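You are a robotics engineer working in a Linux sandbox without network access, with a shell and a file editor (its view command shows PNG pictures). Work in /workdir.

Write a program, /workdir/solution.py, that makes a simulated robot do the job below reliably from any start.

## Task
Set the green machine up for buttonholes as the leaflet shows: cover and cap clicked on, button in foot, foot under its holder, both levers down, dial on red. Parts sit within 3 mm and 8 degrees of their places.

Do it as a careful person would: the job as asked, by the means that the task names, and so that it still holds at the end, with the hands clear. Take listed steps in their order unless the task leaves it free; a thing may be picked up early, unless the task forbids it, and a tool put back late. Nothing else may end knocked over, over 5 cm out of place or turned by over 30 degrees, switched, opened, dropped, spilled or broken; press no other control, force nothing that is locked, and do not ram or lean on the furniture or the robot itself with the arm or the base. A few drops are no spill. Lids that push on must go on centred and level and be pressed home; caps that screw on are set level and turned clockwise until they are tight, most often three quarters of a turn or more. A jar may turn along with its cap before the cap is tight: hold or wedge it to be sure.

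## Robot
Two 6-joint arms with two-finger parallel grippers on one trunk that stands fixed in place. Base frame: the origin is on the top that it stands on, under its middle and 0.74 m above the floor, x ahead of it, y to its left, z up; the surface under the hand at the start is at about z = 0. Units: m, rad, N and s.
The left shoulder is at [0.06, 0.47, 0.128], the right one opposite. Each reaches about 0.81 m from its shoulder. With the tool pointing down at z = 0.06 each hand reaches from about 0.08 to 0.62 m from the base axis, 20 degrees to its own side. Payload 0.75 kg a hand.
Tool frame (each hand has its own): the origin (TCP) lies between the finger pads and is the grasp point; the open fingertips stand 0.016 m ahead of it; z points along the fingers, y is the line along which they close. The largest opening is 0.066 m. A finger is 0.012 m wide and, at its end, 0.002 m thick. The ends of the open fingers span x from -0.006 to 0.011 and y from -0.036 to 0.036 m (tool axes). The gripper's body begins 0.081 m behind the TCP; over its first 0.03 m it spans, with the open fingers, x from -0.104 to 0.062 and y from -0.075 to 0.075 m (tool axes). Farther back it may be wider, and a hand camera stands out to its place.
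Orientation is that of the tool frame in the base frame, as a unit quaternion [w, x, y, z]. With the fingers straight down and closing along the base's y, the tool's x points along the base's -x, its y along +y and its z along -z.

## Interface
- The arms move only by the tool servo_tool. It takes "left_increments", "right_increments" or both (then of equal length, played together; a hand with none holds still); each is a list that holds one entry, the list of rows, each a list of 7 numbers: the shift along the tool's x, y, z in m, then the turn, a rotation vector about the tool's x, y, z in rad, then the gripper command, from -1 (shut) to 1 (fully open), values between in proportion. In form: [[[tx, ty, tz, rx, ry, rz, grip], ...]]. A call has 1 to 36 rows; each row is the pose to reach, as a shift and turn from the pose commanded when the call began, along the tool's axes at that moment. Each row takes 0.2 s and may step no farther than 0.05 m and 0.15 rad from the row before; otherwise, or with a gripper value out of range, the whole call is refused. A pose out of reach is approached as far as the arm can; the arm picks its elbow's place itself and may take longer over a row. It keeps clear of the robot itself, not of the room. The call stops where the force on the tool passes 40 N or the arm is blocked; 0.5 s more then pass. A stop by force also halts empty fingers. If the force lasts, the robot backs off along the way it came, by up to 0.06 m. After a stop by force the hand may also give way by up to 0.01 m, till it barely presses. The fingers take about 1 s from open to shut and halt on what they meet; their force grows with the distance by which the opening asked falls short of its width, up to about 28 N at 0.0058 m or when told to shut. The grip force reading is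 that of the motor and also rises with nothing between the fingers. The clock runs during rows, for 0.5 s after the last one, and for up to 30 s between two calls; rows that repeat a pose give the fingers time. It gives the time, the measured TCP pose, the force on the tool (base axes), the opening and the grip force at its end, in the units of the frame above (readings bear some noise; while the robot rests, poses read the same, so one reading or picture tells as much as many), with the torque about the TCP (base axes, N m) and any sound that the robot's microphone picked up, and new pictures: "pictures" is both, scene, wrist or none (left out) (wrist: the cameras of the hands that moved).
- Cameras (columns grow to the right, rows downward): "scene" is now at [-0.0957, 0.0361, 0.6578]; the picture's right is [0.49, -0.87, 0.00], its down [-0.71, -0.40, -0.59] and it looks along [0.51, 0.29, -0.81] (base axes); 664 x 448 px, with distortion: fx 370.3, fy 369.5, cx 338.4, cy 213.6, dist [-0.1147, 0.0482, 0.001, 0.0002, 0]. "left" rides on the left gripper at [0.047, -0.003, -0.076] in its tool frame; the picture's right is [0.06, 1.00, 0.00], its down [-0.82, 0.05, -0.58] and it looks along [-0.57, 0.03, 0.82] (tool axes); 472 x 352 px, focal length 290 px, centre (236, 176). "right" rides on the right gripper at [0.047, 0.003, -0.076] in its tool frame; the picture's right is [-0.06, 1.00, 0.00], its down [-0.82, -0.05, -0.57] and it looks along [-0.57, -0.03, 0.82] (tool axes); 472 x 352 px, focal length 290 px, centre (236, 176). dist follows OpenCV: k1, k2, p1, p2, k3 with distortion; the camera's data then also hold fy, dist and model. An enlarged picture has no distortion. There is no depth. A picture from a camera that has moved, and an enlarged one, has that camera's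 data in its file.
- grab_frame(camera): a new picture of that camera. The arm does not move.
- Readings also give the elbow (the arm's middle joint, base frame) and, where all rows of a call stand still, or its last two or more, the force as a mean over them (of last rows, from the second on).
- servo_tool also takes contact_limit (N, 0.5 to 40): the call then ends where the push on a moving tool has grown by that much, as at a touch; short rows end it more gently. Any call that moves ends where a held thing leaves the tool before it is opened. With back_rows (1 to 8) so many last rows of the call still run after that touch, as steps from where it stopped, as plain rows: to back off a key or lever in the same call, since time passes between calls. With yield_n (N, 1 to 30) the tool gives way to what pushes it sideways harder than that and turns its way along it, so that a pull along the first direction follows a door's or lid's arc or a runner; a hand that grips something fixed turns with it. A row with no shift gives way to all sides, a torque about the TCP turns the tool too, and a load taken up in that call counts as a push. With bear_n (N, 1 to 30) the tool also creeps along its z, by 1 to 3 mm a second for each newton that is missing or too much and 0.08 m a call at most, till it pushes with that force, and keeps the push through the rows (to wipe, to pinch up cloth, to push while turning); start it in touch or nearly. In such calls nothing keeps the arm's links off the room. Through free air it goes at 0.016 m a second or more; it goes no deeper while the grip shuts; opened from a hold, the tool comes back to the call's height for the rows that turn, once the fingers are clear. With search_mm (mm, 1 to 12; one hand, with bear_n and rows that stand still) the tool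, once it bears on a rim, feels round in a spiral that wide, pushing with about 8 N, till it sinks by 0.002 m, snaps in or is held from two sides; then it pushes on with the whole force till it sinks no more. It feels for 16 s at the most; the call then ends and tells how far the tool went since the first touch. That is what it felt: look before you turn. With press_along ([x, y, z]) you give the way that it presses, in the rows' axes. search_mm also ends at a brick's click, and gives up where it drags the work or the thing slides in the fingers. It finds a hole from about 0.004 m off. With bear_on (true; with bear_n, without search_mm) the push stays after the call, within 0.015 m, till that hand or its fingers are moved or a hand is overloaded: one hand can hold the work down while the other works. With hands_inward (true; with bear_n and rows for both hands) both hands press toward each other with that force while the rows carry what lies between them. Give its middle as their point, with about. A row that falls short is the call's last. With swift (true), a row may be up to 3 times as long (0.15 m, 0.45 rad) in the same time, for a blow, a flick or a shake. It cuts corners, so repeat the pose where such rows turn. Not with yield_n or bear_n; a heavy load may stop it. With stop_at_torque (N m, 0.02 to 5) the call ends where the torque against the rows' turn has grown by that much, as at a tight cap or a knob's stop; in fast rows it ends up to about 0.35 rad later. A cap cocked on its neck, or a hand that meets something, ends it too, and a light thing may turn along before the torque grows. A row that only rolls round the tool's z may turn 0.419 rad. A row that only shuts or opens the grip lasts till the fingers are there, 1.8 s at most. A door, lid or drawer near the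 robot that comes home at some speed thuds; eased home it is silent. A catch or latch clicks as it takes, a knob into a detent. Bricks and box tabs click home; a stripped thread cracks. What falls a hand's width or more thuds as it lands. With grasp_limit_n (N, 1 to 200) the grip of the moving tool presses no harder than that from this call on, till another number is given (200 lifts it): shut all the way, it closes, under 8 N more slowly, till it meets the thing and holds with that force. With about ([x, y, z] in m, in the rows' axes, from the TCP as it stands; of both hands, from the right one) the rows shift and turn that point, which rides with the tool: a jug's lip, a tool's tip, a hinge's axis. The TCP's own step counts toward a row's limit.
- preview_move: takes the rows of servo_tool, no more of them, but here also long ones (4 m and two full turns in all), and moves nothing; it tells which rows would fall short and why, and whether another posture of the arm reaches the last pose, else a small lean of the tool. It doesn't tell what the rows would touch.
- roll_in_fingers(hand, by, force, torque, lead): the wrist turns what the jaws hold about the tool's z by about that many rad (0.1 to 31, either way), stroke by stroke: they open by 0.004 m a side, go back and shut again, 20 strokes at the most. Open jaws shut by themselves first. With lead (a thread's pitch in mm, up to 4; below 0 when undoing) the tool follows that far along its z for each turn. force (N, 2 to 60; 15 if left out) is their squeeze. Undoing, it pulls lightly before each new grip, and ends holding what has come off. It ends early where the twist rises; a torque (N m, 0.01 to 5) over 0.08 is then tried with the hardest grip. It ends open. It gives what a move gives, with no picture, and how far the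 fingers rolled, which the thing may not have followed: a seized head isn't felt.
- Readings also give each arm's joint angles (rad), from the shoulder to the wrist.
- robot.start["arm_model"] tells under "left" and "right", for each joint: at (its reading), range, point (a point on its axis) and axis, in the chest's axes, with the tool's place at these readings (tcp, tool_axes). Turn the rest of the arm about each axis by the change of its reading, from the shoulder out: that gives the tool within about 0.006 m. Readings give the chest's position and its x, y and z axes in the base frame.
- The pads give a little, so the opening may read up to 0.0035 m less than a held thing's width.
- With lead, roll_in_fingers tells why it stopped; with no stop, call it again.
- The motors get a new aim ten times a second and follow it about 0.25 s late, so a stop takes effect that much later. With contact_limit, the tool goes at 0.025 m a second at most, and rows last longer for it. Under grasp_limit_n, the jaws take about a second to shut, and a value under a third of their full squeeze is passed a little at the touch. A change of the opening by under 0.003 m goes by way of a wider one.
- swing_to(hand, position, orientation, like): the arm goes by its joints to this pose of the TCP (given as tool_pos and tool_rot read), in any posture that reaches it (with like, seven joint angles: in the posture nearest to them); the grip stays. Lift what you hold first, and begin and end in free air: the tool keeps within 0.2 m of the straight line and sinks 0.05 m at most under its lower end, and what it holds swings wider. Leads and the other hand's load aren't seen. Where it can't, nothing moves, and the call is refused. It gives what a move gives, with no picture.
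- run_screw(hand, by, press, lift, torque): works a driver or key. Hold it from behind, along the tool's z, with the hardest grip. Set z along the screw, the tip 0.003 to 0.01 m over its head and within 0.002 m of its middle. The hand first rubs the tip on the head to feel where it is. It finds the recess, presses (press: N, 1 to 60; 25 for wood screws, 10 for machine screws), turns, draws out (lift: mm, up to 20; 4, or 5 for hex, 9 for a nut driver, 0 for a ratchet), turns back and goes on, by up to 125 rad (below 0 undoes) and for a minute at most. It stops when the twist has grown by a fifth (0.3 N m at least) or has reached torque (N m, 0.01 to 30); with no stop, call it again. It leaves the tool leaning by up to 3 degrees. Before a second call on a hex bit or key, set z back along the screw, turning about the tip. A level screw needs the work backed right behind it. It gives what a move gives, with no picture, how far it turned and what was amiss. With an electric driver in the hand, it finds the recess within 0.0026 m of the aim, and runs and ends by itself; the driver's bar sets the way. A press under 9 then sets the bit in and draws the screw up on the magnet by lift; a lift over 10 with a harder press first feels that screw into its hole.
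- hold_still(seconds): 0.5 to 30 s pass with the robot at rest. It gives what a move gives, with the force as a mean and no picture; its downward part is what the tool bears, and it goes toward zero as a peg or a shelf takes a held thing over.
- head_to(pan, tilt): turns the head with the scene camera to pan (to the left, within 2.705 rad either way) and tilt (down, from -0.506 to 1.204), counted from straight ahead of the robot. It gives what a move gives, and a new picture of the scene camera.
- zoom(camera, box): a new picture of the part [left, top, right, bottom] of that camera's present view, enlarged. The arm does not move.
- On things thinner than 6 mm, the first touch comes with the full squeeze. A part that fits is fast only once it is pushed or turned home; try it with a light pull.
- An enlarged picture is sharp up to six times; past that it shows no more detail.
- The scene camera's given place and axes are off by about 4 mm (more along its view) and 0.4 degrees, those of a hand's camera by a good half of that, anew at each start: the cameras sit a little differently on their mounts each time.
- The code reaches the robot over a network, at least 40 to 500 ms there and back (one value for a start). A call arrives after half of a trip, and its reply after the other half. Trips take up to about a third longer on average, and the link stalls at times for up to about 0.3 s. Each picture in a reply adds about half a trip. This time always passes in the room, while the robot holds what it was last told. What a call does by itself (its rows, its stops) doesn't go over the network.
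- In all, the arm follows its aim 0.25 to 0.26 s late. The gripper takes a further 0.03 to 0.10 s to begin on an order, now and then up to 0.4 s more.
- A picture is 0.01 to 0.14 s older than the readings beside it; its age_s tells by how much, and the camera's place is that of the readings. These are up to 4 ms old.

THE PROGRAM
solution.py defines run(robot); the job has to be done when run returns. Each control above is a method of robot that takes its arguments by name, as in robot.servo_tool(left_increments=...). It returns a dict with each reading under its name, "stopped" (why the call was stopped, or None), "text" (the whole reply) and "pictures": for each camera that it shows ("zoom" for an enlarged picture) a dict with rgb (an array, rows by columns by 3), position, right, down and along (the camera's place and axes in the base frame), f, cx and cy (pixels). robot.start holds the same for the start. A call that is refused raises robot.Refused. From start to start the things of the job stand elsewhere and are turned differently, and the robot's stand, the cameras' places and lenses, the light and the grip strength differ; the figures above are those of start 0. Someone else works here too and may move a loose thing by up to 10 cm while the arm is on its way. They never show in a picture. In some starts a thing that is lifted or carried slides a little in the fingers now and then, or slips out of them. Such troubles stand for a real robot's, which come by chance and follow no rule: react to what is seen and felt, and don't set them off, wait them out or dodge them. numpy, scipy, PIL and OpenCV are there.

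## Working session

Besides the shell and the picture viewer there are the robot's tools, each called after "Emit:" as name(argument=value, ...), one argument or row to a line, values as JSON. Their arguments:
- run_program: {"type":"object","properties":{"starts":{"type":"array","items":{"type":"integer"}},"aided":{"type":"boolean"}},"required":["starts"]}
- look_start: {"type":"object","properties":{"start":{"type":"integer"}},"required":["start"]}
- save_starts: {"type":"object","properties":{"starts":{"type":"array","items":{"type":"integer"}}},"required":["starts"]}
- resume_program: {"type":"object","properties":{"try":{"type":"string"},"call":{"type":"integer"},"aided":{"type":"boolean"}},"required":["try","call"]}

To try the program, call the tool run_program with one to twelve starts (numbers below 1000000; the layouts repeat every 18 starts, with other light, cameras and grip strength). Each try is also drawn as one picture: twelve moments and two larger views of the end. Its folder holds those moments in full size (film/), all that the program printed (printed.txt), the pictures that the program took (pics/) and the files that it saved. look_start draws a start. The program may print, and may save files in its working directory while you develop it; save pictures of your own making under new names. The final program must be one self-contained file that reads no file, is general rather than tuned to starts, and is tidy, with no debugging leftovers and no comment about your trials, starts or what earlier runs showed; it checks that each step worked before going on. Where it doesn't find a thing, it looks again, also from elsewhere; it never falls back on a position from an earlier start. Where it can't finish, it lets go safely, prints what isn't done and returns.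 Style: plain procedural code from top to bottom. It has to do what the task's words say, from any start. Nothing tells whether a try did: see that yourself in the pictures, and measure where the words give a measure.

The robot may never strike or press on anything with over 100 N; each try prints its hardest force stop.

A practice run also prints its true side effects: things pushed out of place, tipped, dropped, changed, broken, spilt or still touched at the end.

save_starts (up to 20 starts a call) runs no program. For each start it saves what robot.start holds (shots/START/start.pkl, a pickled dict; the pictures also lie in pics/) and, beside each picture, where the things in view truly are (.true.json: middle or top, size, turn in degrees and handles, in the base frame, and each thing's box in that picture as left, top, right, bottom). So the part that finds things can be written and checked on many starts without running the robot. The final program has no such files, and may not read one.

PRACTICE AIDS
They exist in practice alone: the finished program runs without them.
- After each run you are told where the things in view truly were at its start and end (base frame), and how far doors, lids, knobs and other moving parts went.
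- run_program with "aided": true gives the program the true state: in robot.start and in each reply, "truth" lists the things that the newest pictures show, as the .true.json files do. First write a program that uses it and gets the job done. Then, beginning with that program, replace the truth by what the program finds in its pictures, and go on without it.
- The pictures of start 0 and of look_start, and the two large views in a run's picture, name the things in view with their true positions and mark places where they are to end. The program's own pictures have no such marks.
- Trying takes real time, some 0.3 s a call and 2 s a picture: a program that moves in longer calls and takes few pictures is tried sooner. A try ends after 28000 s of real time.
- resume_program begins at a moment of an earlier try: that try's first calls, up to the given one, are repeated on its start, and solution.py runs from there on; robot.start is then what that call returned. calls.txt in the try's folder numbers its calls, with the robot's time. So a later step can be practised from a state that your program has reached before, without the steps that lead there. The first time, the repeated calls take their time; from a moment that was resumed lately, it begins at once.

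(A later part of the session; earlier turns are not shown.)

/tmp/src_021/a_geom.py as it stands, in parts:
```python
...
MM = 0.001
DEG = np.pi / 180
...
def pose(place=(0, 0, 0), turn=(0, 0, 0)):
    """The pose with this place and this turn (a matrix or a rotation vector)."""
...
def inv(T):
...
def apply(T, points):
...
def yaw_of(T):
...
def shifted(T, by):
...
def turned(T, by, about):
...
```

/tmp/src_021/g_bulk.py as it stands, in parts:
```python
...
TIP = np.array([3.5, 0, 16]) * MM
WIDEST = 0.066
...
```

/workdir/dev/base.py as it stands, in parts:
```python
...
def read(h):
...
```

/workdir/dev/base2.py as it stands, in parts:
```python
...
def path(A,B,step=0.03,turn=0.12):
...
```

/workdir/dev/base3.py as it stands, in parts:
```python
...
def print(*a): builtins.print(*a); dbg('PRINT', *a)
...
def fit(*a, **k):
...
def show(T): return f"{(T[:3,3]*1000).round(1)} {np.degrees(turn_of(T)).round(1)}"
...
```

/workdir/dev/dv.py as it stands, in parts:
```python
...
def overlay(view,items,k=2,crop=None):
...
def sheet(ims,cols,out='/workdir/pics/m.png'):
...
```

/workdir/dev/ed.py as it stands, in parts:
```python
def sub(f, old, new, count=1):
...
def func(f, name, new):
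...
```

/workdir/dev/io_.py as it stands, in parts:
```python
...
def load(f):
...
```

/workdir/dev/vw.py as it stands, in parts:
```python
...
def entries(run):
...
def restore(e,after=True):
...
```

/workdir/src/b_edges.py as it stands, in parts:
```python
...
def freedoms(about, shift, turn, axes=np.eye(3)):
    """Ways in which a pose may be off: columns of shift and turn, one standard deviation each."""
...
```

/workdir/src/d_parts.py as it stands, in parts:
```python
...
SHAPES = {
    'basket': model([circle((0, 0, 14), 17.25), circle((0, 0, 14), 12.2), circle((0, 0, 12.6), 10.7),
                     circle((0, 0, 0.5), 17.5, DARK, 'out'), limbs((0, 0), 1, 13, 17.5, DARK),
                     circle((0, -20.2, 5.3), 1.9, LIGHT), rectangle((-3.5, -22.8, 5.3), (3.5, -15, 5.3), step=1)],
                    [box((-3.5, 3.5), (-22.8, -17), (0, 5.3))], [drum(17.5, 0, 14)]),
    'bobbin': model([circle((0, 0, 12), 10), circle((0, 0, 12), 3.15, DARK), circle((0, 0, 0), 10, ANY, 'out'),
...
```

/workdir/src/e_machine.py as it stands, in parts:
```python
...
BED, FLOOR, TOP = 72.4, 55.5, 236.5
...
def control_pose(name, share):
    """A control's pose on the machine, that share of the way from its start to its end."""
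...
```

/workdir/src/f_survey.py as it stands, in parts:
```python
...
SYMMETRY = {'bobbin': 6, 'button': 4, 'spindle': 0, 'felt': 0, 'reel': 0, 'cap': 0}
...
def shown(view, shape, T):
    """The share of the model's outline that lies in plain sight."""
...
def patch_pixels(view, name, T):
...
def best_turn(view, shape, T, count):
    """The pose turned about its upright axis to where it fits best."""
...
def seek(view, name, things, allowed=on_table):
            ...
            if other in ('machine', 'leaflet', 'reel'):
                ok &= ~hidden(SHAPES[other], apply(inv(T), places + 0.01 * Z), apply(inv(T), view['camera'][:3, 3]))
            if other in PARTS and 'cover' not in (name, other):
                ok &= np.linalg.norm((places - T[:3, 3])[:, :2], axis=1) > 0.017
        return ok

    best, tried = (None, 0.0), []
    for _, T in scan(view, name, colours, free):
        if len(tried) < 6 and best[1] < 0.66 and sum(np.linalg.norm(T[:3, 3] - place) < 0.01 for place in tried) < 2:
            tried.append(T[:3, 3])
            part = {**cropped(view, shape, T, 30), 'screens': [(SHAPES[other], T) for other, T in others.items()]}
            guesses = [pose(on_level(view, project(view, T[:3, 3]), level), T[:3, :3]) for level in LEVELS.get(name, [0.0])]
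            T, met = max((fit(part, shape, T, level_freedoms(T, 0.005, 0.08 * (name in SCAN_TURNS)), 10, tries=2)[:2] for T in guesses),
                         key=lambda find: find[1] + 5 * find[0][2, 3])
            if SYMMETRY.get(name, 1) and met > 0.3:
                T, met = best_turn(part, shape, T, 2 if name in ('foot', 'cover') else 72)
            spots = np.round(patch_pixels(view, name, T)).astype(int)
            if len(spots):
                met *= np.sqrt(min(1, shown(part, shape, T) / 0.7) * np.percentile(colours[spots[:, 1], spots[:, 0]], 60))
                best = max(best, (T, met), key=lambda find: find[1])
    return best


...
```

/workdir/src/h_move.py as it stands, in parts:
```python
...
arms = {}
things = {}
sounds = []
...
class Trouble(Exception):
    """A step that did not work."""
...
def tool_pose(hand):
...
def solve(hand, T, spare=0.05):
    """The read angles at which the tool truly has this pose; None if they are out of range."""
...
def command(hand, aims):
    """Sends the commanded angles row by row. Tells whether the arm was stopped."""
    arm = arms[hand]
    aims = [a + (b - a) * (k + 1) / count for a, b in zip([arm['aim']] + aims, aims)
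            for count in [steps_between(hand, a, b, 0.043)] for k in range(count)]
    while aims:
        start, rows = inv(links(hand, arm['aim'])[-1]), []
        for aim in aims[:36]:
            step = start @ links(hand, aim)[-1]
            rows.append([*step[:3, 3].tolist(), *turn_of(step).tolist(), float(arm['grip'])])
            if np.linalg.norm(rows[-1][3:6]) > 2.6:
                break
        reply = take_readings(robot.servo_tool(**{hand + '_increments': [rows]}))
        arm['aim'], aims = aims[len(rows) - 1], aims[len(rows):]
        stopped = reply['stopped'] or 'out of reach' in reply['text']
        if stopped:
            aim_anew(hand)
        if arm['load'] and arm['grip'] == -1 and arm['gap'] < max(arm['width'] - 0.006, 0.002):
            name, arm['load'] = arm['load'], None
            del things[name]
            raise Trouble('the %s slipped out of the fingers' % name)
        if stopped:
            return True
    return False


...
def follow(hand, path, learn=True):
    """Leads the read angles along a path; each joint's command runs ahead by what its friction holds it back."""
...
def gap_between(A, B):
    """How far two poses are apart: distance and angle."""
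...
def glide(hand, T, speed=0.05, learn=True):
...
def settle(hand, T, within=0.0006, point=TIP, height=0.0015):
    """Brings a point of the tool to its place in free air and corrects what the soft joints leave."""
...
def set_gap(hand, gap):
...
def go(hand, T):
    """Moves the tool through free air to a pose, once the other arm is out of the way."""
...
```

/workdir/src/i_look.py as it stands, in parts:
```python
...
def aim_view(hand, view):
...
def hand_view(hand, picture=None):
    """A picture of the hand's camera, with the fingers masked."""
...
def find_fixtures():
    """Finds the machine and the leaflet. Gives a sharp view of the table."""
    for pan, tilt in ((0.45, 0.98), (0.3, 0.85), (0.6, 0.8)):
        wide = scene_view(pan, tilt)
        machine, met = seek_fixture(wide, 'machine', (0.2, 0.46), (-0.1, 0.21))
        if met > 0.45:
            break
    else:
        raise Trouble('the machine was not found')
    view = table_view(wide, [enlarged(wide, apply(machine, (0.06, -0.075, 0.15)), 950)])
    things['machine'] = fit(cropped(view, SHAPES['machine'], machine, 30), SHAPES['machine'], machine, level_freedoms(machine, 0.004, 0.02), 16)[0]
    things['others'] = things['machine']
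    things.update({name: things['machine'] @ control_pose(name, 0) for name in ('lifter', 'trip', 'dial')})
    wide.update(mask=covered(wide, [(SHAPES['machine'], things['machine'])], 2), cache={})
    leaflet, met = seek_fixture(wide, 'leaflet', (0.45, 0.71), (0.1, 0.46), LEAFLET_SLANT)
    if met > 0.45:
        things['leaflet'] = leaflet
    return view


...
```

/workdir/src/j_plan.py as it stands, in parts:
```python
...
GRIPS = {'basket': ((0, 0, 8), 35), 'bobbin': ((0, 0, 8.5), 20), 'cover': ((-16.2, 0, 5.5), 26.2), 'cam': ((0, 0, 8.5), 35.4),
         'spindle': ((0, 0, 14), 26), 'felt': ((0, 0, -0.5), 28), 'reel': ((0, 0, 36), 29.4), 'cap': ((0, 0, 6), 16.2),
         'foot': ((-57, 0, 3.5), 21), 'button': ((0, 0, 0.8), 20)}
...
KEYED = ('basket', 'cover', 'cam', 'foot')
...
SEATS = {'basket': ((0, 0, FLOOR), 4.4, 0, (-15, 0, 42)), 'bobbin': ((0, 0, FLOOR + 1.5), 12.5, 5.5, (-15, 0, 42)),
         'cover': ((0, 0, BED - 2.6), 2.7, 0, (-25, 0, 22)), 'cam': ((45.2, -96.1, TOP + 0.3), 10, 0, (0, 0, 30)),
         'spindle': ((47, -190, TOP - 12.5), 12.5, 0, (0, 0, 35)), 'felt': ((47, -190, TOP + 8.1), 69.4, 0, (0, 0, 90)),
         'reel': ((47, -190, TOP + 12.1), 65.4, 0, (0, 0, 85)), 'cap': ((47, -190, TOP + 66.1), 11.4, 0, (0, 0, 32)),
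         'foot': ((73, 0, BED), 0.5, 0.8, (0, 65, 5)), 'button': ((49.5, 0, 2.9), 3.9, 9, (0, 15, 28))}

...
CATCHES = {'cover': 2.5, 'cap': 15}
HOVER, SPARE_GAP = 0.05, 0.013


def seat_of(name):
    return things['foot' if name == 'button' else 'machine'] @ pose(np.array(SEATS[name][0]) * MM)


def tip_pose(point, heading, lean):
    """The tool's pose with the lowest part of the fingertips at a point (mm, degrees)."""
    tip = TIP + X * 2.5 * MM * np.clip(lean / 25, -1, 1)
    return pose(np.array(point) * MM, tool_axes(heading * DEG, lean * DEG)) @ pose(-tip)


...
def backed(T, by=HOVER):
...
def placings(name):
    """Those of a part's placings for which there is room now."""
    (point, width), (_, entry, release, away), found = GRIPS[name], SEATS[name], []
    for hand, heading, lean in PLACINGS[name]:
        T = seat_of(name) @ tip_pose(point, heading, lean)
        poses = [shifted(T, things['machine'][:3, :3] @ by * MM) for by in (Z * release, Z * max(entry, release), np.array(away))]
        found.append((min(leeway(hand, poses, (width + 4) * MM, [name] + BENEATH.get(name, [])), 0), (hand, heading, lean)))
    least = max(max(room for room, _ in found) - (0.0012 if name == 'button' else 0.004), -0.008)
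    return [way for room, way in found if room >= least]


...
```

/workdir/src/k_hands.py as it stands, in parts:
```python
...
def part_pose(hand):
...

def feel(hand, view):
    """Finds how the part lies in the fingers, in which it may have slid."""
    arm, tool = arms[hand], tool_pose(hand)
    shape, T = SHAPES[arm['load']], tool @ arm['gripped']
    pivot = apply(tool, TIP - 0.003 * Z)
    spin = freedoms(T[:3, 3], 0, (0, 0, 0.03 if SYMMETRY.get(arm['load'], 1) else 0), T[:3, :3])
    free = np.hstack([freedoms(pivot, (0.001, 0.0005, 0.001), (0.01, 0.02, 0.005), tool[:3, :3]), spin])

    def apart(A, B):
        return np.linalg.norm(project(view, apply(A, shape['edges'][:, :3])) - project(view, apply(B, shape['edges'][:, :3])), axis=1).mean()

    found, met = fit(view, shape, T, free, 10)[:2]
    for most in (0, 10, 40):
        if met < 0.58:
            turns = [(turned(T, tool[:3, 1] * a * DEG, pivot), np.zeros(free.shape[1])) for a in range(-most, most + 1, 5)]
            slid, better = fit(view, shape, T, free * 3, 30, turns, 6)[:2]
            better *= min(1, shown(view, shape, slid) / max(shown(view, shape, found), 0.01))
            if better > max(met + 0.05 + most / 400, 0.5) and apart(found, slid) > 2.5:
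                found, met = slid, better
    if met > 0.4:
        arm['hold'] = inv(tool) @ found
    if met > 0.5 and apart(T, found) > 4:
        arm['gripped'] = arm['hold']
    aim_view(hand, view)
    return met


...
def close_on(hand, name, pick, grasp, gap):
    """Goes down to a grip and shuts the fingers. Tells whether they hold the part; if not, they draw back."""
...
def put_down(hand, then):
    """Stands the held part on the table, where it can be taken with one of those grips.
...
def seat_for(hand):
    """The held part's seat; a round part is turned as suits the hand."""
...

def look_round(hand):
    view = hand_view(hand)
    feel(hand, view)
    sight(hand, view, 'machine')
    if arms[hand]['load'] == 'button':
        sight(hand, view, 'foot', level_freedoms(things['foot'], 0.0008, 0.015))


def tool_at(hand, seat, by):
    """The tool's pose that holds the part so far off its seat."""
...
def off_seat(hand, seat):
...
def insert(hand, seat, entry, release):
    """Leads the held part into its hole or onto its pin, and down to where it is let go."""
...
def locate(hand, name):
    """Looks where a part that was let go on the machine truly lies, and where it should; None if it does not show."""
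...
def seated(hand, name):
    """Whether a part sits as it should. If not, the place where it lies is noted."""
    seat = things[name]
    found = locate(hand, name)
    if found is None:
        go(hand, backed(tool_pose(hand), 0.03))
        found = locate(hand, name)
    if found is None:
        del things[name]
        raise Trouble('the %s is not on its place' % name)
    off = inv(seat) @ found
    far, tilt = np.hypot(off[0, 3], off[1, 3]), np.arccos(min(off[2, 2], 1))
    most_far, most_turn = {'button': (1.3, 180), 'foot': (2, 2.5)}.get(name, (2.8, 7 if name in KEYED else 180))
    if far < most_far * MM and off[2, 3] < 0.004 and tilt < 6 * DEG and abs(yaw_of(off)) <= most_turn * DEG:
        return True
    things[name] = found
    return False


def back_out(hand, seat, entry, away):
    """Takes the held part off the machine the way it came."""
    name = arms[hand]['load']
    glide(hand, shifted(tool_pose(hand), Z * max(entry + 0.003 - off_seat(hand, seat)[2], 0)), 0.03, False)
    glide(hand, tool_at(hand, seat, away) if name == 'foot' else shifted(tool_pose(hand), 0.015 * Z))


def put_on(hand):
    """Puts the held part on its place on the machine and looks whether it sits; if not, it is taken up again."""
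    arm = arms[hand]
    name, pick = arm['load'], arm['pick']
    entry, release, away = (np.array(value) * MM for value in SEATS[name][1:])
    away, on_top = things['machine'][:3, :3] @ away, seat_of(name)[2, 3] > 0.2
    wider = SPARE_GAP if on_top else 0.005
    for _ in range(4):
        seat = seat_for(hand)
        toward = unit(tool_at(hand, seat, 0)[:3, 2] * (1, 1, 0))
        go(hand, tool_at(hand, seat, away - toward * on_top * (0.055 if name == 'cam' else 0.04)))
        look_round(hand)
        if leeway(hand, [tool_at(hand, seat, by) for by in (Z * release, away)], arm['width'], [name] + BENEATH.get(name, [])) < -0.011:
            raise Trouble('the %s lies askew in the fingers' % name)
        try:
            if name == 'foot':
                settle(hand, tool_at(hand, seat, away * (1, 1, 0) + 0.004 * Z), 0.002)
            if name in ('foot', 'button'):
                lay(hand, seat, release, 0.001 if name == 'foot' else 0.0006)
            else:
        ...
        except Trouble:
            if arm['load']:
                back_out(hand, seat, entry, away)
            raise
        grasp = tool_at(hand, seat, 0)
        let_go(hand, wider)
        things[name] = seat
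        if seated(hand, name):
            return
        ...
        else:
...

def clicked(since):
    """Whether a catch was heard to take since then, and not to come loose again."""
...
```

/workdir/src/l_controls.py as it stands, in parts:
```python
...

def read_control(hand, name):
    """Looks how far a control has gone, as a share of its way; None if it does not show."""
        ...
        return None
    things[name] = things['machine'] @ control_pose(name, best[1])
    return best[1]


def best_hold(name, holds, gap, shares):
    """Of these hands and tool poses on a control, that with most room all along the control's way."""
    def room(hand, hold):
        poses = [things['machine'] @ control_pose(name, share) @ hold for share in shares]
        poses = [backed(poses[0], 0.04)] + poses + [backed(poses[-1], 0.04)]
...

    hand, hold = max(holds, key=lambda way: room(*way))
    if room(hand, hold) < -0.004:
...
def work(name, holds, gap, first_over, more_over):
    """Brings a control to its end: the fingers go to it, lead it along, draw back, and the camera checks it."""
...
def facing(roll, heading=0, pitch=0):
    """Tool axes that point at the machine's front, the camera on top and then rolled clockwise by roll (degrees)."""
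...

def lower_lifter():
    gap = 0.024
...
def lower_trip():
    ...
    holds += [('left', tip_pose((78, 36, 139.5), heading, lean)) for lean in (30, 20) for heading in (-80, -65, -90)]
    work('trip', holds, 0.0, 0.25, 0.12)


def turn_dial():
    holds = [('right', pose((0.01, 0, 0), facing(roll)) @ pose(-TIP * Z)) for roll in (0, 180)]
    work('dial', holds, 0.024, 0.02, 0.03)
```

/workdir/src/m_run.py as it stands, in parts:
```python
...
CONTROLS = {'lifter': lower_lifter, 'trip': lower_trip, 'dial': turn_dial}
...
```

View /workdir/pics/m.png

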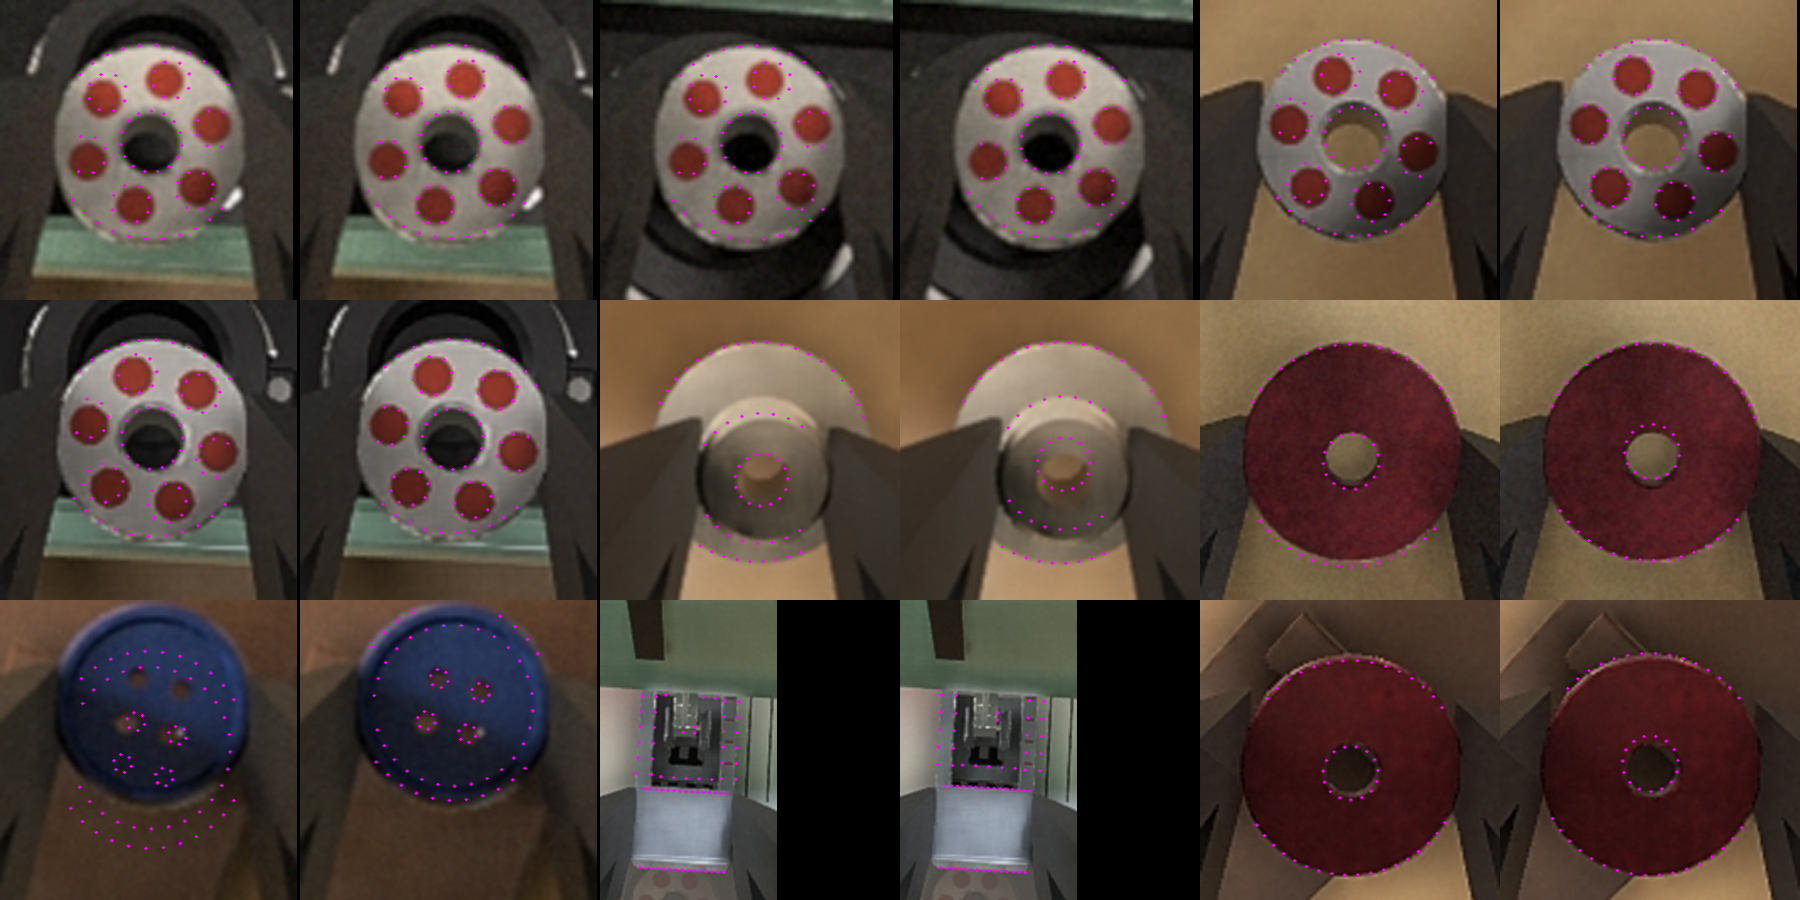

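```bash
cd /workdir/dev; python3 - <<'E'
from ed import *
func('k_hands.py','feel','''def feel(hand, view):
    """Finds how the part lies in the fingers, in which it may have slid or turned."""
    arm, tool = arms[hand], tool_pose(hand)
    name, T, pivot = arm['load'], tool @ arm['gripped'], apply(tool, TIP - 0.003 * Z)
    shape = SHAPES[name]
    spin = freedoms(T[:3, 3], 0, (0, 0, 0.03 if name in KEYED else 0.1 * bool(SYMMETRY[name])), T[:3, :3])
    free = np.hstack([freedoms(pivot, (0.001, 0.0005, 0.001), (0.01, 0.02, 0.005), tool[:3, :3]), spin])
    slips = [(turned(T, tool[:3, 1] * a * DEG, pivot), abs(a) / 250) for a in range(-40, 41, 5)]
    slips += [(T @ pose(-Z * far * MM), 0.03) for far in range(6, {'spindle': 70, 'reel': 20}.get(name, 0), 6)]
    found, met = fit(view, shape, T, free, 10)[:2]
    for guesses, enough in (([(T, 0)], 0.58), (slips, 0.5)):
        plain = max(shown(view, shape, found), 0.01)
        for guess, doubt in guesses if met < enough else []:
            slid, better = fit(view, shape, guess, free * 3, 30, tries=2)[:2]
            better = better * min(1, shown(view, shape, slid) / plain) - doubt
            if better > max(met + 0.02, 0.48):
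                found, met = slid, better
    if met > 0.4:
        arm['hold'] = inv(tool) @ found
    if met > 0.48 and np.dot(gap_between(T, found), (1, 0.03)) > 0.003:
        arm['gripped'] = arm['hold']
    aim_view(hand, view)
    return met
''')
sub('f_survey.py','''            if SYMMETRY.get(name, 1) and met > 0.3:
                T, met = best_turn(part, shape, T, 2 if name in ('foot', 'cover') else 72)
            spots = np.round(patch_pixels(view, name, T)).astype(int)
            if len(spots):
                met *= np.sqrt(min(1, shown(part, shape, T) / 0.7) * np.percentile(colours[spots[:, 1], spots[:, 0]], 60))
                best = max(best, (T, met), key=lambda find: find[1])
''','''            finds = [(T, met)]
            if name in ('foot', 'cover'):
                finds.append(best_turn(part, shape, T @ pose(turn=Z * np.pi), 1))
            elif SYMMETRY.get(name, 1) and met > 0.3:
                finds = [best_turn(part, shape, T, 72)]
            for T, met in finds:
                spots = np.round(patch_pixels(view, name, T)).astype(int)
                if len(spots):
                    met *= np.sqrt(min(1, shown(part, shape, T) / 0.7) * np.percentile(colours[spots[:, 1], spots[:, 0]], 60))
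                    best = max(best, (T, met), key=lambda find: find[1])
''')
sub('f_survey.py','len(tried) < 6 and','len(tried) < 9 and')
E
cat > ev6.py <<'E'
# locate of the foot against the truth
from vw import *
import re
out=[]
for run in sys.argv[1:]:
    m=re.findall(r'#(\d+) seat foot',open(f'/workdir/runs/{run}/detail.txt').read())
    if not m: continue
    L=pickle.load(open(f'/workdir/runs/{run}/log.pkl','rb')); offs=next(e for e in L if e['kind']=='step')['offs']
    e=next(e for e in L if e['kind']=='pic' and e['n']==int(m[0])); h,v=restore(e,False); SHAPES['machine']={**SHAPES['machine'],'edges':e['machine']}
    hand_view_=hand_view; hand_view=lambda hand: v; seat=things['foot']; F=locate(h,'foot'); hand_view=hand_view_
    t=np.array(e['truth']['grey sliding foot']['centre'][:2])-offs
    d=(apply(F,np.array((0,2.25,4.5))*MM)[:2]-t)*1000; out.append(d); print(run,show(inv(seat)@F),d.round(1))
print(np.mean(out,0),np.std(out,0))
E
R1="028_start1 028_start2 028_start3 028_start4 028_start6 028_start7"; R2="028_start8 028_start10 028_start11 028_start12 028_start13 028_start17"
(python3 ev4.py all $R1 > /tmp/a.txt & python3 ev4.py all $R2 > /tmp/b.txt; wait); cat /tmp/a.txt /tmp/b.txt; python3 ev6.py $R1 $R2 021_start0 021_start5 021_start14 021_start15 021_start16
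```

```text
028_start2 91 foot near 0.57 [-1.9 -0.2  0.2] [-2.6 -0.3 -0.5]
028_start3 20 bobbin near 0.77 [ 1.2  0.2 13.3] [-0.5  0.2 -1.4]
028_start3 21 bobbin near 0.80 [  0.1   0.8 -11.5] [-1.1  1.   3.5]
028_start3 22 bobbin near 0.82 [  1.    0.8 -11.2] [-0.3  0.9  3.3]
028_start3 23 bobbin near 0.78 [ 0.5  0.9 -9.3] [-0.8  1.1  4.9]
028_start3 24 bobbin  0.68 [-0.1  0.1 -7. ] [0.9 0.9 7.5]
028_start3 101 foot near 0.60 [-3.4  0.5  0. ] [-0.1  0.3  0.6]
028_start3 102 foot near 0.62 [-3.6  1.   0.2] [-0.3  0.9  0.4]
028_start4 14 bobbin near 0.90 [1.3 1.  8.7] [ 0.2  0.9 -0.8]
028_start4 15 bobbin  0.83 [-2.3  1.2 -9.5] [-1.4  1.4  0.1]
028_start6 73 foot near 0.77 [-2.4  0.8 -0.3] [-2.5  0.8 -0.3]
028_start6 75 foot near 0.65 [-2.2  0.5 -0.1] [-2.3  0.5 -0.1]
basket 12 mean [-0.09  0.44 -2.   -0.09  0.44 -2.  ] sd [0.22 0.27 1.47 0.22 0.27 1.47]
bobbin 18 mean [ 0.12  0.74 -0.73 -0.24  0.76  0.35] sd [0.53 0.26 5.73 0.34 0.27 1.67]
cover 12 mean [0.11 0.58 0.23 0.11 0.58 0.23] sd [0.55 0.47 0.54 0.55 0.47 0.54]
cam 10 mean [ 0.06  0.61 -0.09  0.06  0.61 -0.09] sd [0.62 0.37 0.45 0.62 0.37 0.45]
spindle 10 mean [ 0.06  0.65 -0.    0.02  0.67 -0.05] sd [0.56 0.36 0.62 0.59 0.38 0.59]
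felt 13 mean [-0.03  0.86 -0.38 -0.03  0.85 -0.38] sd [0.49 0.33 0.61 0.49 0.33 0.61]
reel 11 mean [-0.59  1.17 -0.19 -0.59  1.17 -0.19] sd [0.82 0.35 0.66 0.82 0.35 0.66]
cap 11 mean [-0.24  1.04 -0.22 -0.22  1.04 -0.11] sd [0.88 0.48 0.46 0.9  0.48 0.54]
foot 22 mean [-1.63  0.38 -0.03 -1.18  0.4  -0.04] sd [0.95 0.35 0.54 0.78 0.34 0.46]
button 14 mean [-0.16  0.3  -0.45 -0.16  0.29 -0.38] sd [0.33 0.31 0.44 0.32 0.3  0.45]
028_start8 68 cap  0.64 [1.9 2.3 8. ] [2.2 1.9 0.8]
028_start8 69 cap  0.76 [-1.6 -1.  -6.2] [-1.9 -0.3  0.4]
028_start10 113 cap near 0.74 [1.9 2.5 0.3] [1.9 2.5 0.3]
028_start10 114 cap near 0.74 [ 1.8  1.6 -0.5] [ 1.8  1.6 -0.5]
028_start10 119 foot near 0.74 [-2.8  1.4 -0.8] [-2.8  1.4 -0.8]
028_start12 59 felt  0.70 [-0.8 -0.8 25.6] [-0.8 -0.8  0.5]
028_start13 81 cap near 0.74 [-2.   1.4  0.4] [-2.   1.4  0.4]
028_start13 92 foot near 0.60 [-1.7  1.   4.6] [-1.3  0.7 -0.8]
028_start13 93 foot near 0.62 [-1.2  1.4 -5.5] [-2.   0.9 -1.1]
028_start13 99 button  0.57 [ 0.7  3.3 10.3] [ 0.7  2.9 -0.3]
028_start13 100 button near 0.80 [ -0.1   0.9 -11.5] [ 0.   1.1 -1. ]
028_start13 101 button near 0.79 [  0.3   1.  -11.5] [ 0.5  1.1 -1.7]
028_start13 102 button near 0.77 [ -0.6   1.  -11.3] [-0.5  1.2 -1.3]
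028_start13 103 button near 0.78 [  0.2   0.7 -11.5] [ 0.4  0.8 -1. ]
028_start17 46 felt  0.69 [-0.   0.4 -5.7] [-0.   0.4 -5.7]
028_start17 47 felt  0.69 [-0.   2.3 -4.8] [-0.1  2.3 -4.6]
028_start17 89 foot near 0.72 [-1.9  1.  -0.1] [-2.2  1.  -0.5]
028_start17 90 foot near 0.63 [-2.6  1.4 -0.6] [-2.6  1.3 -0.6]
028_start17 91 foot near 0.65 [-2.7  1.1  0.7] [-2.7  1.1  0.7]
basket 12 mean [-0.18  0.63 -0.27 -0.18  0.63 -0.27] sd [0.31 0.28 0.54 0.31 0.28 0.54]
bobbin 12 mean [-0.2   0.62 -0.2  -0.19  0.62 -0.19] sd [0.23 0.29 0.38 0.25 0.29 0.38]
cover 13 mean [-0.14  0.54  0.11 -0.16  0.53  0.15] sd [0.5  0.38 0.95 0.51 0.37 0.46]
cam 10 mean [-0.05  0.52  0.12 -0.05  0.52  0.12] sd [0.4  0.5  0.53 0.4  0.5  0.53]
spindle 12 mean [-0.2   0.65  0.06 -0.12  0.6   0.28] sd [1.01 0.29 0.63 1.13 0.42 0.67]
felt 12 mean [-0.57  0.93 -0.46 -0.57  0.93 -0.46] sd [0.93 0.3  0.4  0.93 0.3  0.41]
reel 12 mean [-0.4   1.13 -0.29 -0.4   1.13 -0.29] sd [0.78 0.45 0.69 0.78 0.45 0.69]
cap 12 mean [-0.34  0.9   0.14 -0.31  0.93  0.39] sd [1.12 1.01 0.51 1.11 0.99 0.81]
foot 24 mean [-1.19  0.62 -0.12 -1.13  0.58 -0.2 ] sd [0.89 0.63 1.54 0.98 0.59 0.5 ]
button 15 mean [-0.2   0.38 -3.18 -0.16  0.43 -0.45] sd [0.42 0.46 5.01 0.44 0.52 0.69]Traceback (most recent call last):
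  File "/workdir/dev/ev6.py", line 10, in <module>
    hand_view_=hand_view; hand_view=lambda hand: v; seat=things['foot']; F=locate(h,'foot'); hand_view=hand_view_
                                                                           ~~~~~~^^^^^^^^^^
  File "/workdir/src/k_hands.py", line 248, in locate
    view, shape, seat = hand_view(hand), SHAPES[name], things[name]
                        ~~~~~~~~~^^^^^^
  File "/workdir/src/i_look.py", line 15, in hand_view
    view = make_view(picture or take_readings(robot.grab_frame(camera=hand))['pictures'][hand], np.eye(4))
                                              ^^^^^^^^^^^^^^^^
AttributeError: 'NoneType' object has no attribute 'grab_frame'
```

```bash
cd /workdir/dev; sed -i 's/hand_view_=hand_view; hand_view=lambda hand: v;/import dv; dv.hand_view=lambda hand: v;/; s/; hand_view=hand_view_//' ev6.py; R1="028_start1 028_start2 028_start3 028_start4 028_start6 028_start7"; R2="028_start8 028_start10 028_start11 028_start12 028_start13 028_start17"; python3 ev6.py $R1 $R2 021_start0 021_start5 021_start14 021_start15 021_start16; cat > /tmp/q.py <<'E'
import sys; sys.path.insert(0,'/workdir/dev')
from vw import *
E=entries('028_start7'); ims=[]
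for n in (38,39):
    e=E[n]; h,v=restore(e); a=arms[h]; a.update(load='spindle',gripped=E[37]['arm2']['gripped'],hold=E[37]['arm2']['hold']); aim_view(h,v)
    import time; t=time.time(); m=feel(h,v); P=part_pose(h); print(m,time.time()-t,apply(P,Z*.045),e['truth']['long spool spindle'],np.degrees(np.arccos(P[2,2])), show(inv(E[37]['arm2']['hold'])@a['hold'])); ims.append(overlay(v,[(SHAPES['spindle'],P)],1.5))
sheet(ims,2)
E
python3 /tmp/q.py
```

```text
028_start1 [ 1.1   0.77 -0.65] [ 0.05 -0.12  0.86] [-1.1 -0. ]
028_start2 [ 0.62  0.07 -0.39] [ 0.04  0.41 -0.11] [-0.5  0.3]
028_start3 [ 2.79 -0.14  0.01] [ 0.12  0.55 -0.7 ] [-1.3  0.7]
028_start4 [ 0.27  0.26 -0.39] [ 0.05 -0.26  0.75] [-1.   0.5]
028_start6 [ 0.32 -0.15 -0.54] [0.02 0.02 0.29] [-0.9  1.2]
028_start8 [ 0.91 -0.46 -0.58] [ 0.03  0.17 -0.38] [-1.3  0.6]
028_start10 [ 0.62  1.38 -0.31] [-0.04  0.12 -0.15] [-0.6  1.1]
028_start11 [ 1.64  1.31 -0.27] [-0.15  0.2  -0.16] [-0.5 -0.5]
028_start12 [-0.78  0.24 -0.73] [-0.04 -0.4   0.19] [-0.  0.]
028_start13 [ 0.76 -0.17 -0.42] [-0.04  0.02 -0.06] [-0.4  1. ]
028_start17 [ 1.38 -0.21 -0.37] [ 0.04 -0.16 -0.63] [-0.8  0.9]
021_start0 [-0.49  0.08 -0.9 ] [ 0.05 -0.02  0.33] [-0.7 -0.3]
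021_start5 [-0.71  0.45 -0.88] [ 0.03 -0.53 -0.13] [0.  1.2]
021_start14 [-0.58  0.2  -0.6 ] [ 0.06 -0.17  0.93] [-0.8  0.9]
021_start15 [ 0.28  0.3  -0.7 ] [ 0.09 -0.25  0.13] [-0.9  0.5]
021_start16 [-0.51  0.52 -0.77] [-0.01 -0.07  0.61] [-0.7  0.8]
[-0.728  0.563] [0.375 0.528]
0.688221719556733 1.737790584564209 [0.417 0.128 0.295] {'name': 'long spool spindle', 'centre': [0.416, 0.121, 0.293], 'size': [0.026, 0.026, 0.09], 'yaw': -145.0, 'tilt': 30, 'foot_top_z': [0.247, 0.34]} 28.205257292642855 [  0.83   0.32 -18.77] [ 0.38 -1.51  0.14]
0.570093922995095 0.29057931900024414 [0.295 0.172 0.264] {'name': 'long spool spindle', 'centre': [0.3, 0.163, 0.244], 'size': [0.026, 0.026, 0.09], 'yaw': -123.0, 'tilt': 14, 'foot_top_z': [0.197, 0.292]} 13.543108386796636 [-0.15 -0.38 -0.24] [ 0.73 -1.87  0.13]
```

View /workdir/pics/m.png

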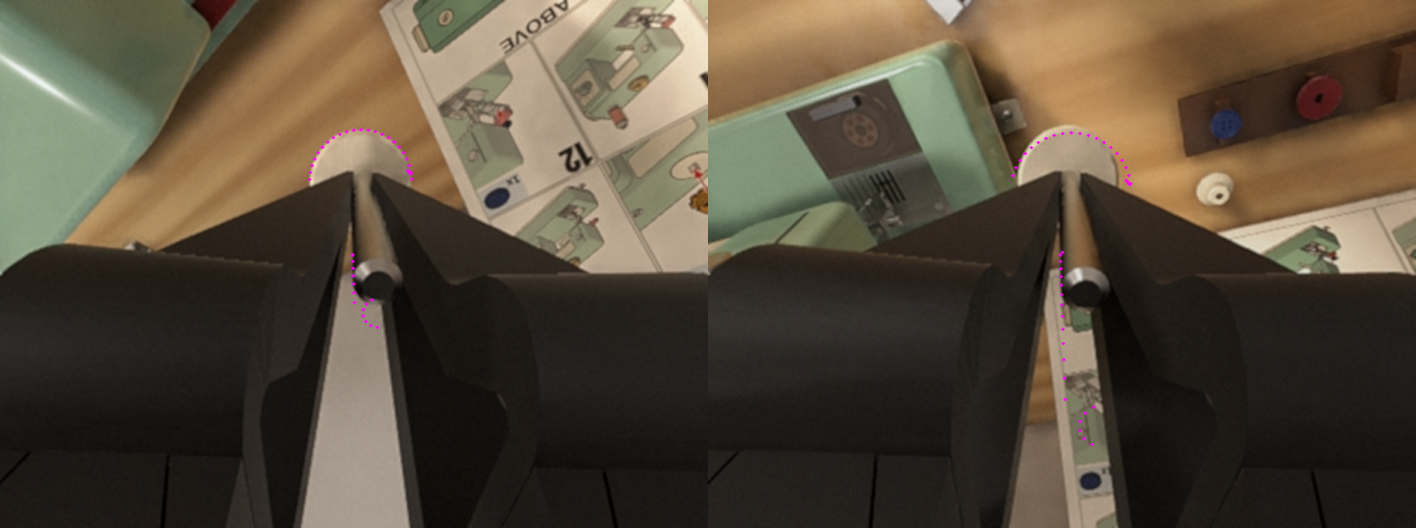

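```bash
cd /workdir/dev; python3 - <<'E'
from ed import *
sub('k_hands.py','def feel(hand, view):','def feel(hand, view, lost=False):')
sub('k_hands.py','if met < enough else []:','if met < enough or lost else []:')
sub('h_move.py','''            name, arm['load'] = arm['load'], None
            del things[name]
            raise Trouble('the %s slipped out of the fingers' % name)
''','''            name = arm['load']
            if arm['gap'] > 0.002:
                arm['width'] = arm['gap'] + 0.001
                raise Trouble('the %s slid through the fingers' % name)
            arm['load'] = None
            del things[name]
            raise Trouble('the %s slipped out of the fingers' % name)
''')
sub('m_run.py','''        if arm['load']:
            put_down(hand, [])


def do_step''','''        if arm['load']:
            feel(hand, hand_view(hand), arm['width'] < arm['pick']['width'])
            put_down(hand, [])


def do_step''')
sub('j_plan.py',"'foot': ((73, 0, BED), 0.5","'foot': ((71.9, 0, BED), 0.5")
sub('j_plan.py',"""HOVER, SPARE_GAP = 0.05, 0.013
""","""HOVER, SPARE_GAP = 0.05, 0.013
allowance = {}
""")
sub('j_plan.py',"@ pose(np.array(SEATS[name][0]) * MM)","@ pose(np.array(SEATS[name][0]) * MM + allowance.get(name, 0))")
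sub('k_hands.py','''    far, tilt = np.hypot(off[0, 3], off[1, 3]), np.arccos(min(off[2, 2], 1))
    most_far, most_turn = {'button': (1.3, 180), 'foot': (2, 2.5)}.get(name, (2.8, 7 if name in KEYED else 180))
    if far < most_far * MM and off[2, 3] < 0.004 and tilt < 6 * DEG and abs(yaw_of(off)) <= most_turn * DEG:
''','''    most_far, most_turn = {'button': (1.3, 180), 'foot': ((1.7, 2.6), 2.5)}.get(name, (2.8, 7 if name in KEYED else 180))
    if np.hypot(*off[:2, 3] / most_far) < MM and off[2, 3] < 0.004 and off[2, 2] > np.cos(6 * DEG) and abs(yaw_of(off)) <= most_turn * DEG:
''')
sub('k_hands.py','''def clicked(since):''','''def shift_foot():
    """Takes up the foot, whose pin the holder has missed, and lays it a little farther to the front or to the back."""
    arm, seat = arms['left'], seat_of('foot')
    pick = arm['pick']
    grip, gap = tip_pose(pick['point'] / MM, *pick['grip'][1:3]), pick['width'] + 0.009
    arm['grip'] = 2 * gap / WIDEST - 1
    go('left', backed(seat @ grip, 0.04))
    found = locate('left', 'foot')
    if found is None or not close_on('left', 'foot', pick, (found := level(found, seat)) @ grip, gap):
        raise Trouble('the foot could not be taken up again')
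    ahead = apply(inv(seat), found[:3, 3])[0] < 0 if 'foot' not in allowance else allowance['foot'][0] < 0
    allowance['foot'] = X * (0.0012 if ahead else -0.0012)
    back_out('left', seat, 0.0005, things['machine'][:3, :3] @ SEATS['foot'][3] * MM)
    put_on('left')


def clicked(since):''')
E
grep -n "def pose\|def shifted\|def turned\|def yaw_of" -A8 ../src/a_geom.py | head -60
```

```text
25:def pose(place=(0, 0, 0), turn=(0, 0, 0)):
26-    """The pose with this place and this turn (a matrix or a rotation vector)."""
27-    turn = np.asarray(turn, float)
28-    T = np.eye(4)
29-    T[:3, :3] = turn if turn.ndim == 2 else cv2.Rodrigues(turn)[0]
30-    T[:3, 3] = place
31-    return T
32-
33-
--
46:def yaw_of(T):
47-    return np.arctan2(T[1, 0] - T[0, 1], T[0, 0] + T[1, 1])
48-
49-
50-def wrap(angle):
51-    return (angle + np.pi) % (2 * np.pi) - np.pi
52-
53-
54:def shifted(T, by):
55-    return pose(by) @ T
56-
57-
58:def turned(T, by, about):
59-    return pose(about, by) @ pose(-np.asarray(about)) @ T
60-
61-
62-def tool_axes(heading, lean=0.0):
63-    """Fingers down, the hand's camera facing heading, the fingertips leant that way by lean."""
64-    return (pose(turn=Z * heading) @ pose(turn=-Y * lean))[:3, :3] @ np.diag([-1.0, 1.0, -1.0])
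```

```bash
cd /workdir/dev; python3 - <<'E'
from ed import *
sub('j_plan.py',"allowance = {}\n","")
sub('j_plan.py'," + allowance.get(name, 0))",")")
func('k_hands.py','shift_foot','''def shift_foot():
    """Takes up the foot, whose pin the holder has missed, and lays it a little farther to the front or to the back."""
    arm, seat = arms['left'], seat_of('foot')
    pick = arm['pick']
    grasp, gap = seat @ tip_pose(pick['point'] / MM, *pick['grip'][1:3]), pick['width'] + 0.009
    arm['grip'] = 2 * gap / WIDEST - 1
    go('left', backed(grasp, 0.04))
    found = locate('left', 'foot')
    if found is None:
        raise Trouble('the foot is not on its place')
    things['foot'] = found
    if not close_on('left', 'foot', pick, shifted(grasp, apply(found - seat, pick['point']) * (1, 1, 0)), gap):
        raise Trouble('the foot could not be taken up again')
    back_out('left', seat)
    put_on('left', -seat[:3, 0] * np.sign(apply(inv(seat), found[:3, 3])[0] - 0.0005) * 0.001)
''')
func('k_hands.py','back_out','''def back_out(hand, seat):
    """Takes the held part off the machine the way it came."""
    name = arms[hand]['load']
    entry, _, away = seat_ways(name)
    glide(hand, shifted(tool_pose(hand), Z * max(entry + 0.003 - off_seat(hand, seat)[2], 0)), 0.03, False)
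    glide(hand, tool_at(hand, seat, away) if name == 'foot' else shifted(tool_pose(hand), 0.015 * Z))
''')
sub('k_hands.py','def put_on(hand):','def put_on(hand, aside=0):')
sub('k_hands.py','''    entry, release, away = (np.array(value) * MM for value in SEATS[name][1:])
    away, on_top = things['machine'][:3, :3] @ away, seat_of(name)[2, 3] > 0.2
''','''    (entry, release, away), on_top = seat_ways(name), seat_of(name)[2, 3] > 0.2
''')
sub('k_hands.py','        seat = seat_for(hand)\n','        seat = shifted(seat_for(hand), aside)\n')
s=open('../src/k_hands.py').read().replace('back_out(hand, seat, entry, away)','back_out(hand, seat)'); open('../src/k_hands.py','w').write(s)
sub('k_hands.py','''        look_round(hand)
        seat[:3, 3] = seat_of(name)[:3, 3]
''','''        look_round(hand)
        if name == 'button':
            seat[:3, 3] = seat_of(name)[:3, 3]
''')
sub('j_plan.py','''def tip_pose(''','''def seat_ways(name):
    """The heights over its seat at which a part enters and is let go, and the way from the seat to where it comes from."""
    _, entry, release, away = SEATS[name]
    return entry * MM, release * MM, things['machine'][:3, :3] @ away * MM


def tip_pose(''')
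sub('j_plan.py','''    (point, width), (_, entry, release, away), found = GRIPS[name], SEATS[name], []''','''    (point, width), (entry, release, away), found = GRIPS[name], seat_ways(name), []''')
sub('j_plan.py','''[shifted(T, things['machine'][:3, :3] @ by * MM) for by in (Z * release, Z * max(entry, release), np.array(away))]''','''[shifted(T, by) for by in (Z * release, Z * max(entry, release), away)]''')

sub('l_controls.py','''def read_control(hand, name):''','''shares = {}


def set_control(name, share):
    shares[name] = share
    things[name] = things['machine'] @ control_pose(name, share)


def read_control(hand, name):''')
sub('l_controls.py','''    things[name] = things['machine'] @ control_pose(name, best[1])
''','''    set_control(name, best[1])
''')
sub('l_controls.py','def best_hold(name, holds, gap, shares):','def best_hold(name, holds, gap, way):')
sub('l_controls.py','@ hold for share in shares]','@ hold for share in way]')
sub('l_controls.py','key=lambda way: room(*way))','key=lambda choice: room(*choice))')
func('l_controls.py','sweep','')
func('l_controls.py','work','''def work(name, holds, gap, goal, over):
    """The fingers go to a control, lead it to a share of its way and somewhat over, as the joints give, and draw back.
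    Gives the share at which the camera then sees it."""
    hand, hold = best_hold(name, holds, gap, np.linspace(shares[name], goal, 5))
    arms[hand]['grip'] = 2 * gap / WIDEST - 1
    go(hand, backed(things[name] @ hold, 0.04))
    read_control(hand, name)
    settle(hand, backed(things[name] @ hold, 0.018), 0.001)
    glide(hand, things[name] @ hold, 0.025, learn=False)
    if name == 'dial':
        set_gap(hand, 0)
    path = [solve(hand, things['machine'] @ control_pose(name, share) @ hold, 0) for share in np.linspace(shares[name], goal + over, 24)]
    follow(hand, [q for q in path if q is not None], learn=False)
    if name == 'dial':
        set_gap(hand, gap)
    before = shares[name]
    set_control(name, goal)
    glide(hand, things[name] @ hold, 0.025, learn=False)
    glide(hand, backed(things[name] @ hold, 0.04))
    seen = read_control(hand, name)
    if seen is None:
        set_control(name, before)
    return seen
''')
func('l_controls.py','lower_lifter','''def lifter_holds(height, gap):
    """Hands and tool poses with a fingertip at this height on the lifter's end and the other one below it."""
    return [(hand, pose(np.array([2, -40, height]) * MM, facing(90 * side - 8, heading, 3)) @ pose(Y * side * gap / 2 - TIP))
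            for side in (-1, 1) for hand, heading in (('right', 0), ('right', -5), ('right', 4), ('left', -12))]


def lower_lifter():
    """The lifter stalls part of the way down if the holder misses the foot's pin; it is then raised and the foot laid anew."""
    for over in (0.18, 0.22, 0.22, 0.26):
        since = len(sounds)
        seen = work('lifter', lifter_holds(10.2, 0.024), 0.024, 1, over)
        if (seen or 0) > 0.96 or 'click' in sounds[since:] and (seen is None or seen > 0.8):
            set_control('lifter', 1)
            return
        if 0.55 < (seen or 0) < 0.85:
            for under in (0.15, 0.25, 0.3):
                if shares['lifter'] > 0.08:
                    work('lifter', lifter_holds(-4.5, 0), 0, 0, -under)
            if shares['lifter'] <= 0.15:
                shift_foot()
    raise Trouble('the lifter did not reach its end')
''')
sub('l_controls.py',"""    work('trip', holds, 0.0, 0.25, 0.12)
""","""    if not any((work('trip', holds, 0, 1, over) or 0) > 0.9 for over in (0.25, 0.37, 0.49)):
        raise Trouble('the trip lever did not reach its end')
""")
sub('l_controls.py',"""    work('dial', holds, 0.024, 0.02, 0.03)
""","""    if not any((work('dial', holds, 0.024, 1, over) or 0) > 0.96 for over in (0.02, 0.05, 0.08)):
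        raise Trouble('the dial did not reach its end')
""")
sub('i_look.py',"""    things.update({name: things['machine'] @ control_pose(name, 0) for name in ('lifter', 'trip', 'dial')})
""","""    for name in CONTROLS:
        set_control(name, 0)
""")
sub('m_run.py','''            put_down(hand, [])


def do_step''','''            put_down(hand, [])


def do_step''')
E
cat ../src/l_controls.py | sed -n 1,75p; grep -n "shares" ../src/[a-k]*.py | cut -c1-120; awk '/== lifter/,0' ../runs/028_start17/detail.txt | head -8;  grep -n "" ../runs/028_start17/calls.txt | sed -n 574,592p | cut -c1-100
```

```text
# ---------------------------------------------------------------- the levers and the dial

shares = {}


def set_control(name, share):
    shares[name] = share
    things[name] = things['machine'] @ control_pose(name, share)


def read_control(hand, name):
    """Looks how far a control has gone, as a share of its way; None if it does not show."""
    view = hand_view(hand)
    sight(hand, view, 'machine')
    view['screens'] = [(shape, T) for shape, T in view['screens'] if shape is not SHAPES[name]]
    best = (0.0, None)
    for share in np.linspace(0, 1, 21):
        T = things['machine'] @ control_pose(name, share)
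        way = things['machine'] @ control_pose(name, share + 0.025) @ inv(T)
        free = np.column_stack([np.r_[way[:3, 3], turn_of(way)], freedoms(T[:3, 3], 0.0007 if name == 'trip' else 0.0015, 0)])
        _, met, x, _ = refine([view], SHAPES[name], T, free, None, (4, 3, 2))
        best = max(best, (met, share + 0.025 * x[0]), key=lambda find: find[0])
    if best[0] < 0.5:
        return None
    set_control(name, best[1])
    return best[1]


def best_hold(name, holds, gap, way):
    """Of these hands and tool poses on a control, that with most room all along the control's way."""
    def room(hand, hold):
        poses = [things['machine'] @ control_pose(name, share) @ hold for share in way]
        poses = [backed(poses[0], 0.04)] + poses + [backed(poses[-1], 0.04)]
        return min(leeway(hand, poses, gap, [name]), 0.001)

    hand, hold = max(holds, key=lambda choice: room(*choice))
    if room(hand, hold) < -0.004:
        raise Trouble('no room to work the ' + name)
    return hand, hold





def work(name, holds, gap, goal, over):
    """The fingers go to a control, lead it to a share of its way and somewhat over, as the joints give, and draw back.
    Gives the share at which the camera then sees it."""
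    hand, hold = best_hold(name, holds, gap, np.linspace(shares[name], goal, 5))
    arms[hand]['grip'] = 2 * gap / WIDEST - 1
    go(hand, backed(things[name] @ hold, 0.04))
    read_control(hand, name)
    settle(hand, backed(things[name] @ hold, 0.018), 0.001)
    glide(hand, things[name] @ hold, 0.025, learn=False)
    if name == 'dial':
        set_gap(hand, 0)
    path = [solve(hand, things['machine'] @ control_pose(name, share) @ hold, 0) for share in np.linspace(shares[name], goal + over, 24)]
    follow(hand, [q for q in path if q is not None], learn=False)
    if name == 'dial':
        set_gap(hand, gap)
    before = shares[name]
    set_control(name, goal)
    glide(hand, things[name] @ hold, 0.025, learn=False)
    glide(hand, backed(things[name] @ hold, 0.04))
    seen = read_control(hand, name)
    if seen is None:
        set_control(name, before)
    return seen


def facing(roll, heading=0, pitch=0):
    """Tool axes that point at the machine's front, the camera on top and then rolled clockwise by roll (degrees)."""
    return (pose(turn=Z * heading * DEG) @ pose(turn=Y * pitch * DEG) @ pose(turn=X * roll * DEG))[:3, :3] @ tool_axes(np.pi, -np.pi / 2)

../src/h_move.py:345:    shares = np.r_[0.4, np.arange(1.1, marks[-1] - 1.2), marks[-1] - 0.7, marks[-1] - 0.2, marks[-1
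../src/h_move.py:346:    if follow(hand, list(np.array([np.interp(shares, marks, angles) for angles in np.transpose(way)
../src/k_hands.py:198:    shares = np.r_[np.linspace(0.15, 1, 24), np.linspace(0.9, 0, 8)]
../src/k_hands.py:199:    path = [solve(hand, shifted(start, radius * share * np.array([np.cos(k * 0.8), np.sin(k * 0.8)
== lifter call 574
  #94 sight machine 0.82 tool [1.1 0.8 0.9] 0.3 
  #94 control lifter -0.002 truth 0.0
  #95 sight machine 0.71 tool [-0.4 -0.2 -0.8] 0.1 
  #95 control lifter 0.703 truth 39.7
  #96 sight machine 0.86 tool [ 1.9 -2.4 -1. ] 0.7 
  #96 control lifter None truth 39.7
  #97 sight machine 0.73 tool [-0.2  0.1  0. ] 0.1 
574:574 1151.2 s grab_frame
575:575 1160.4 s servo_tool
576:576 1160.7 s grab_frame
577:577 1163.3 s servo_tool
578:578 1164.7 s servo_tool
579:579 1166.0 s servo_tool
580:580 1168.0 s servo_tool
581:581 1174.0 s servo_tool
582:582 1177.0 s servo_tool
583:583 1179.0 s servo_tool
584:584 1179.2 s grab_frame
585:585 1191.7 s servo_tool
586:586 1192.8 s servo_tool
587:587 1199.4 s servo_tool
588:588 1205.1 s servo_tool
589:589 1205.4 s grab_frame
590:590 1207.8 s servo_tool
591:591 1209.2 s servo_tool
592:592 1210.8 s servo_tool
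```

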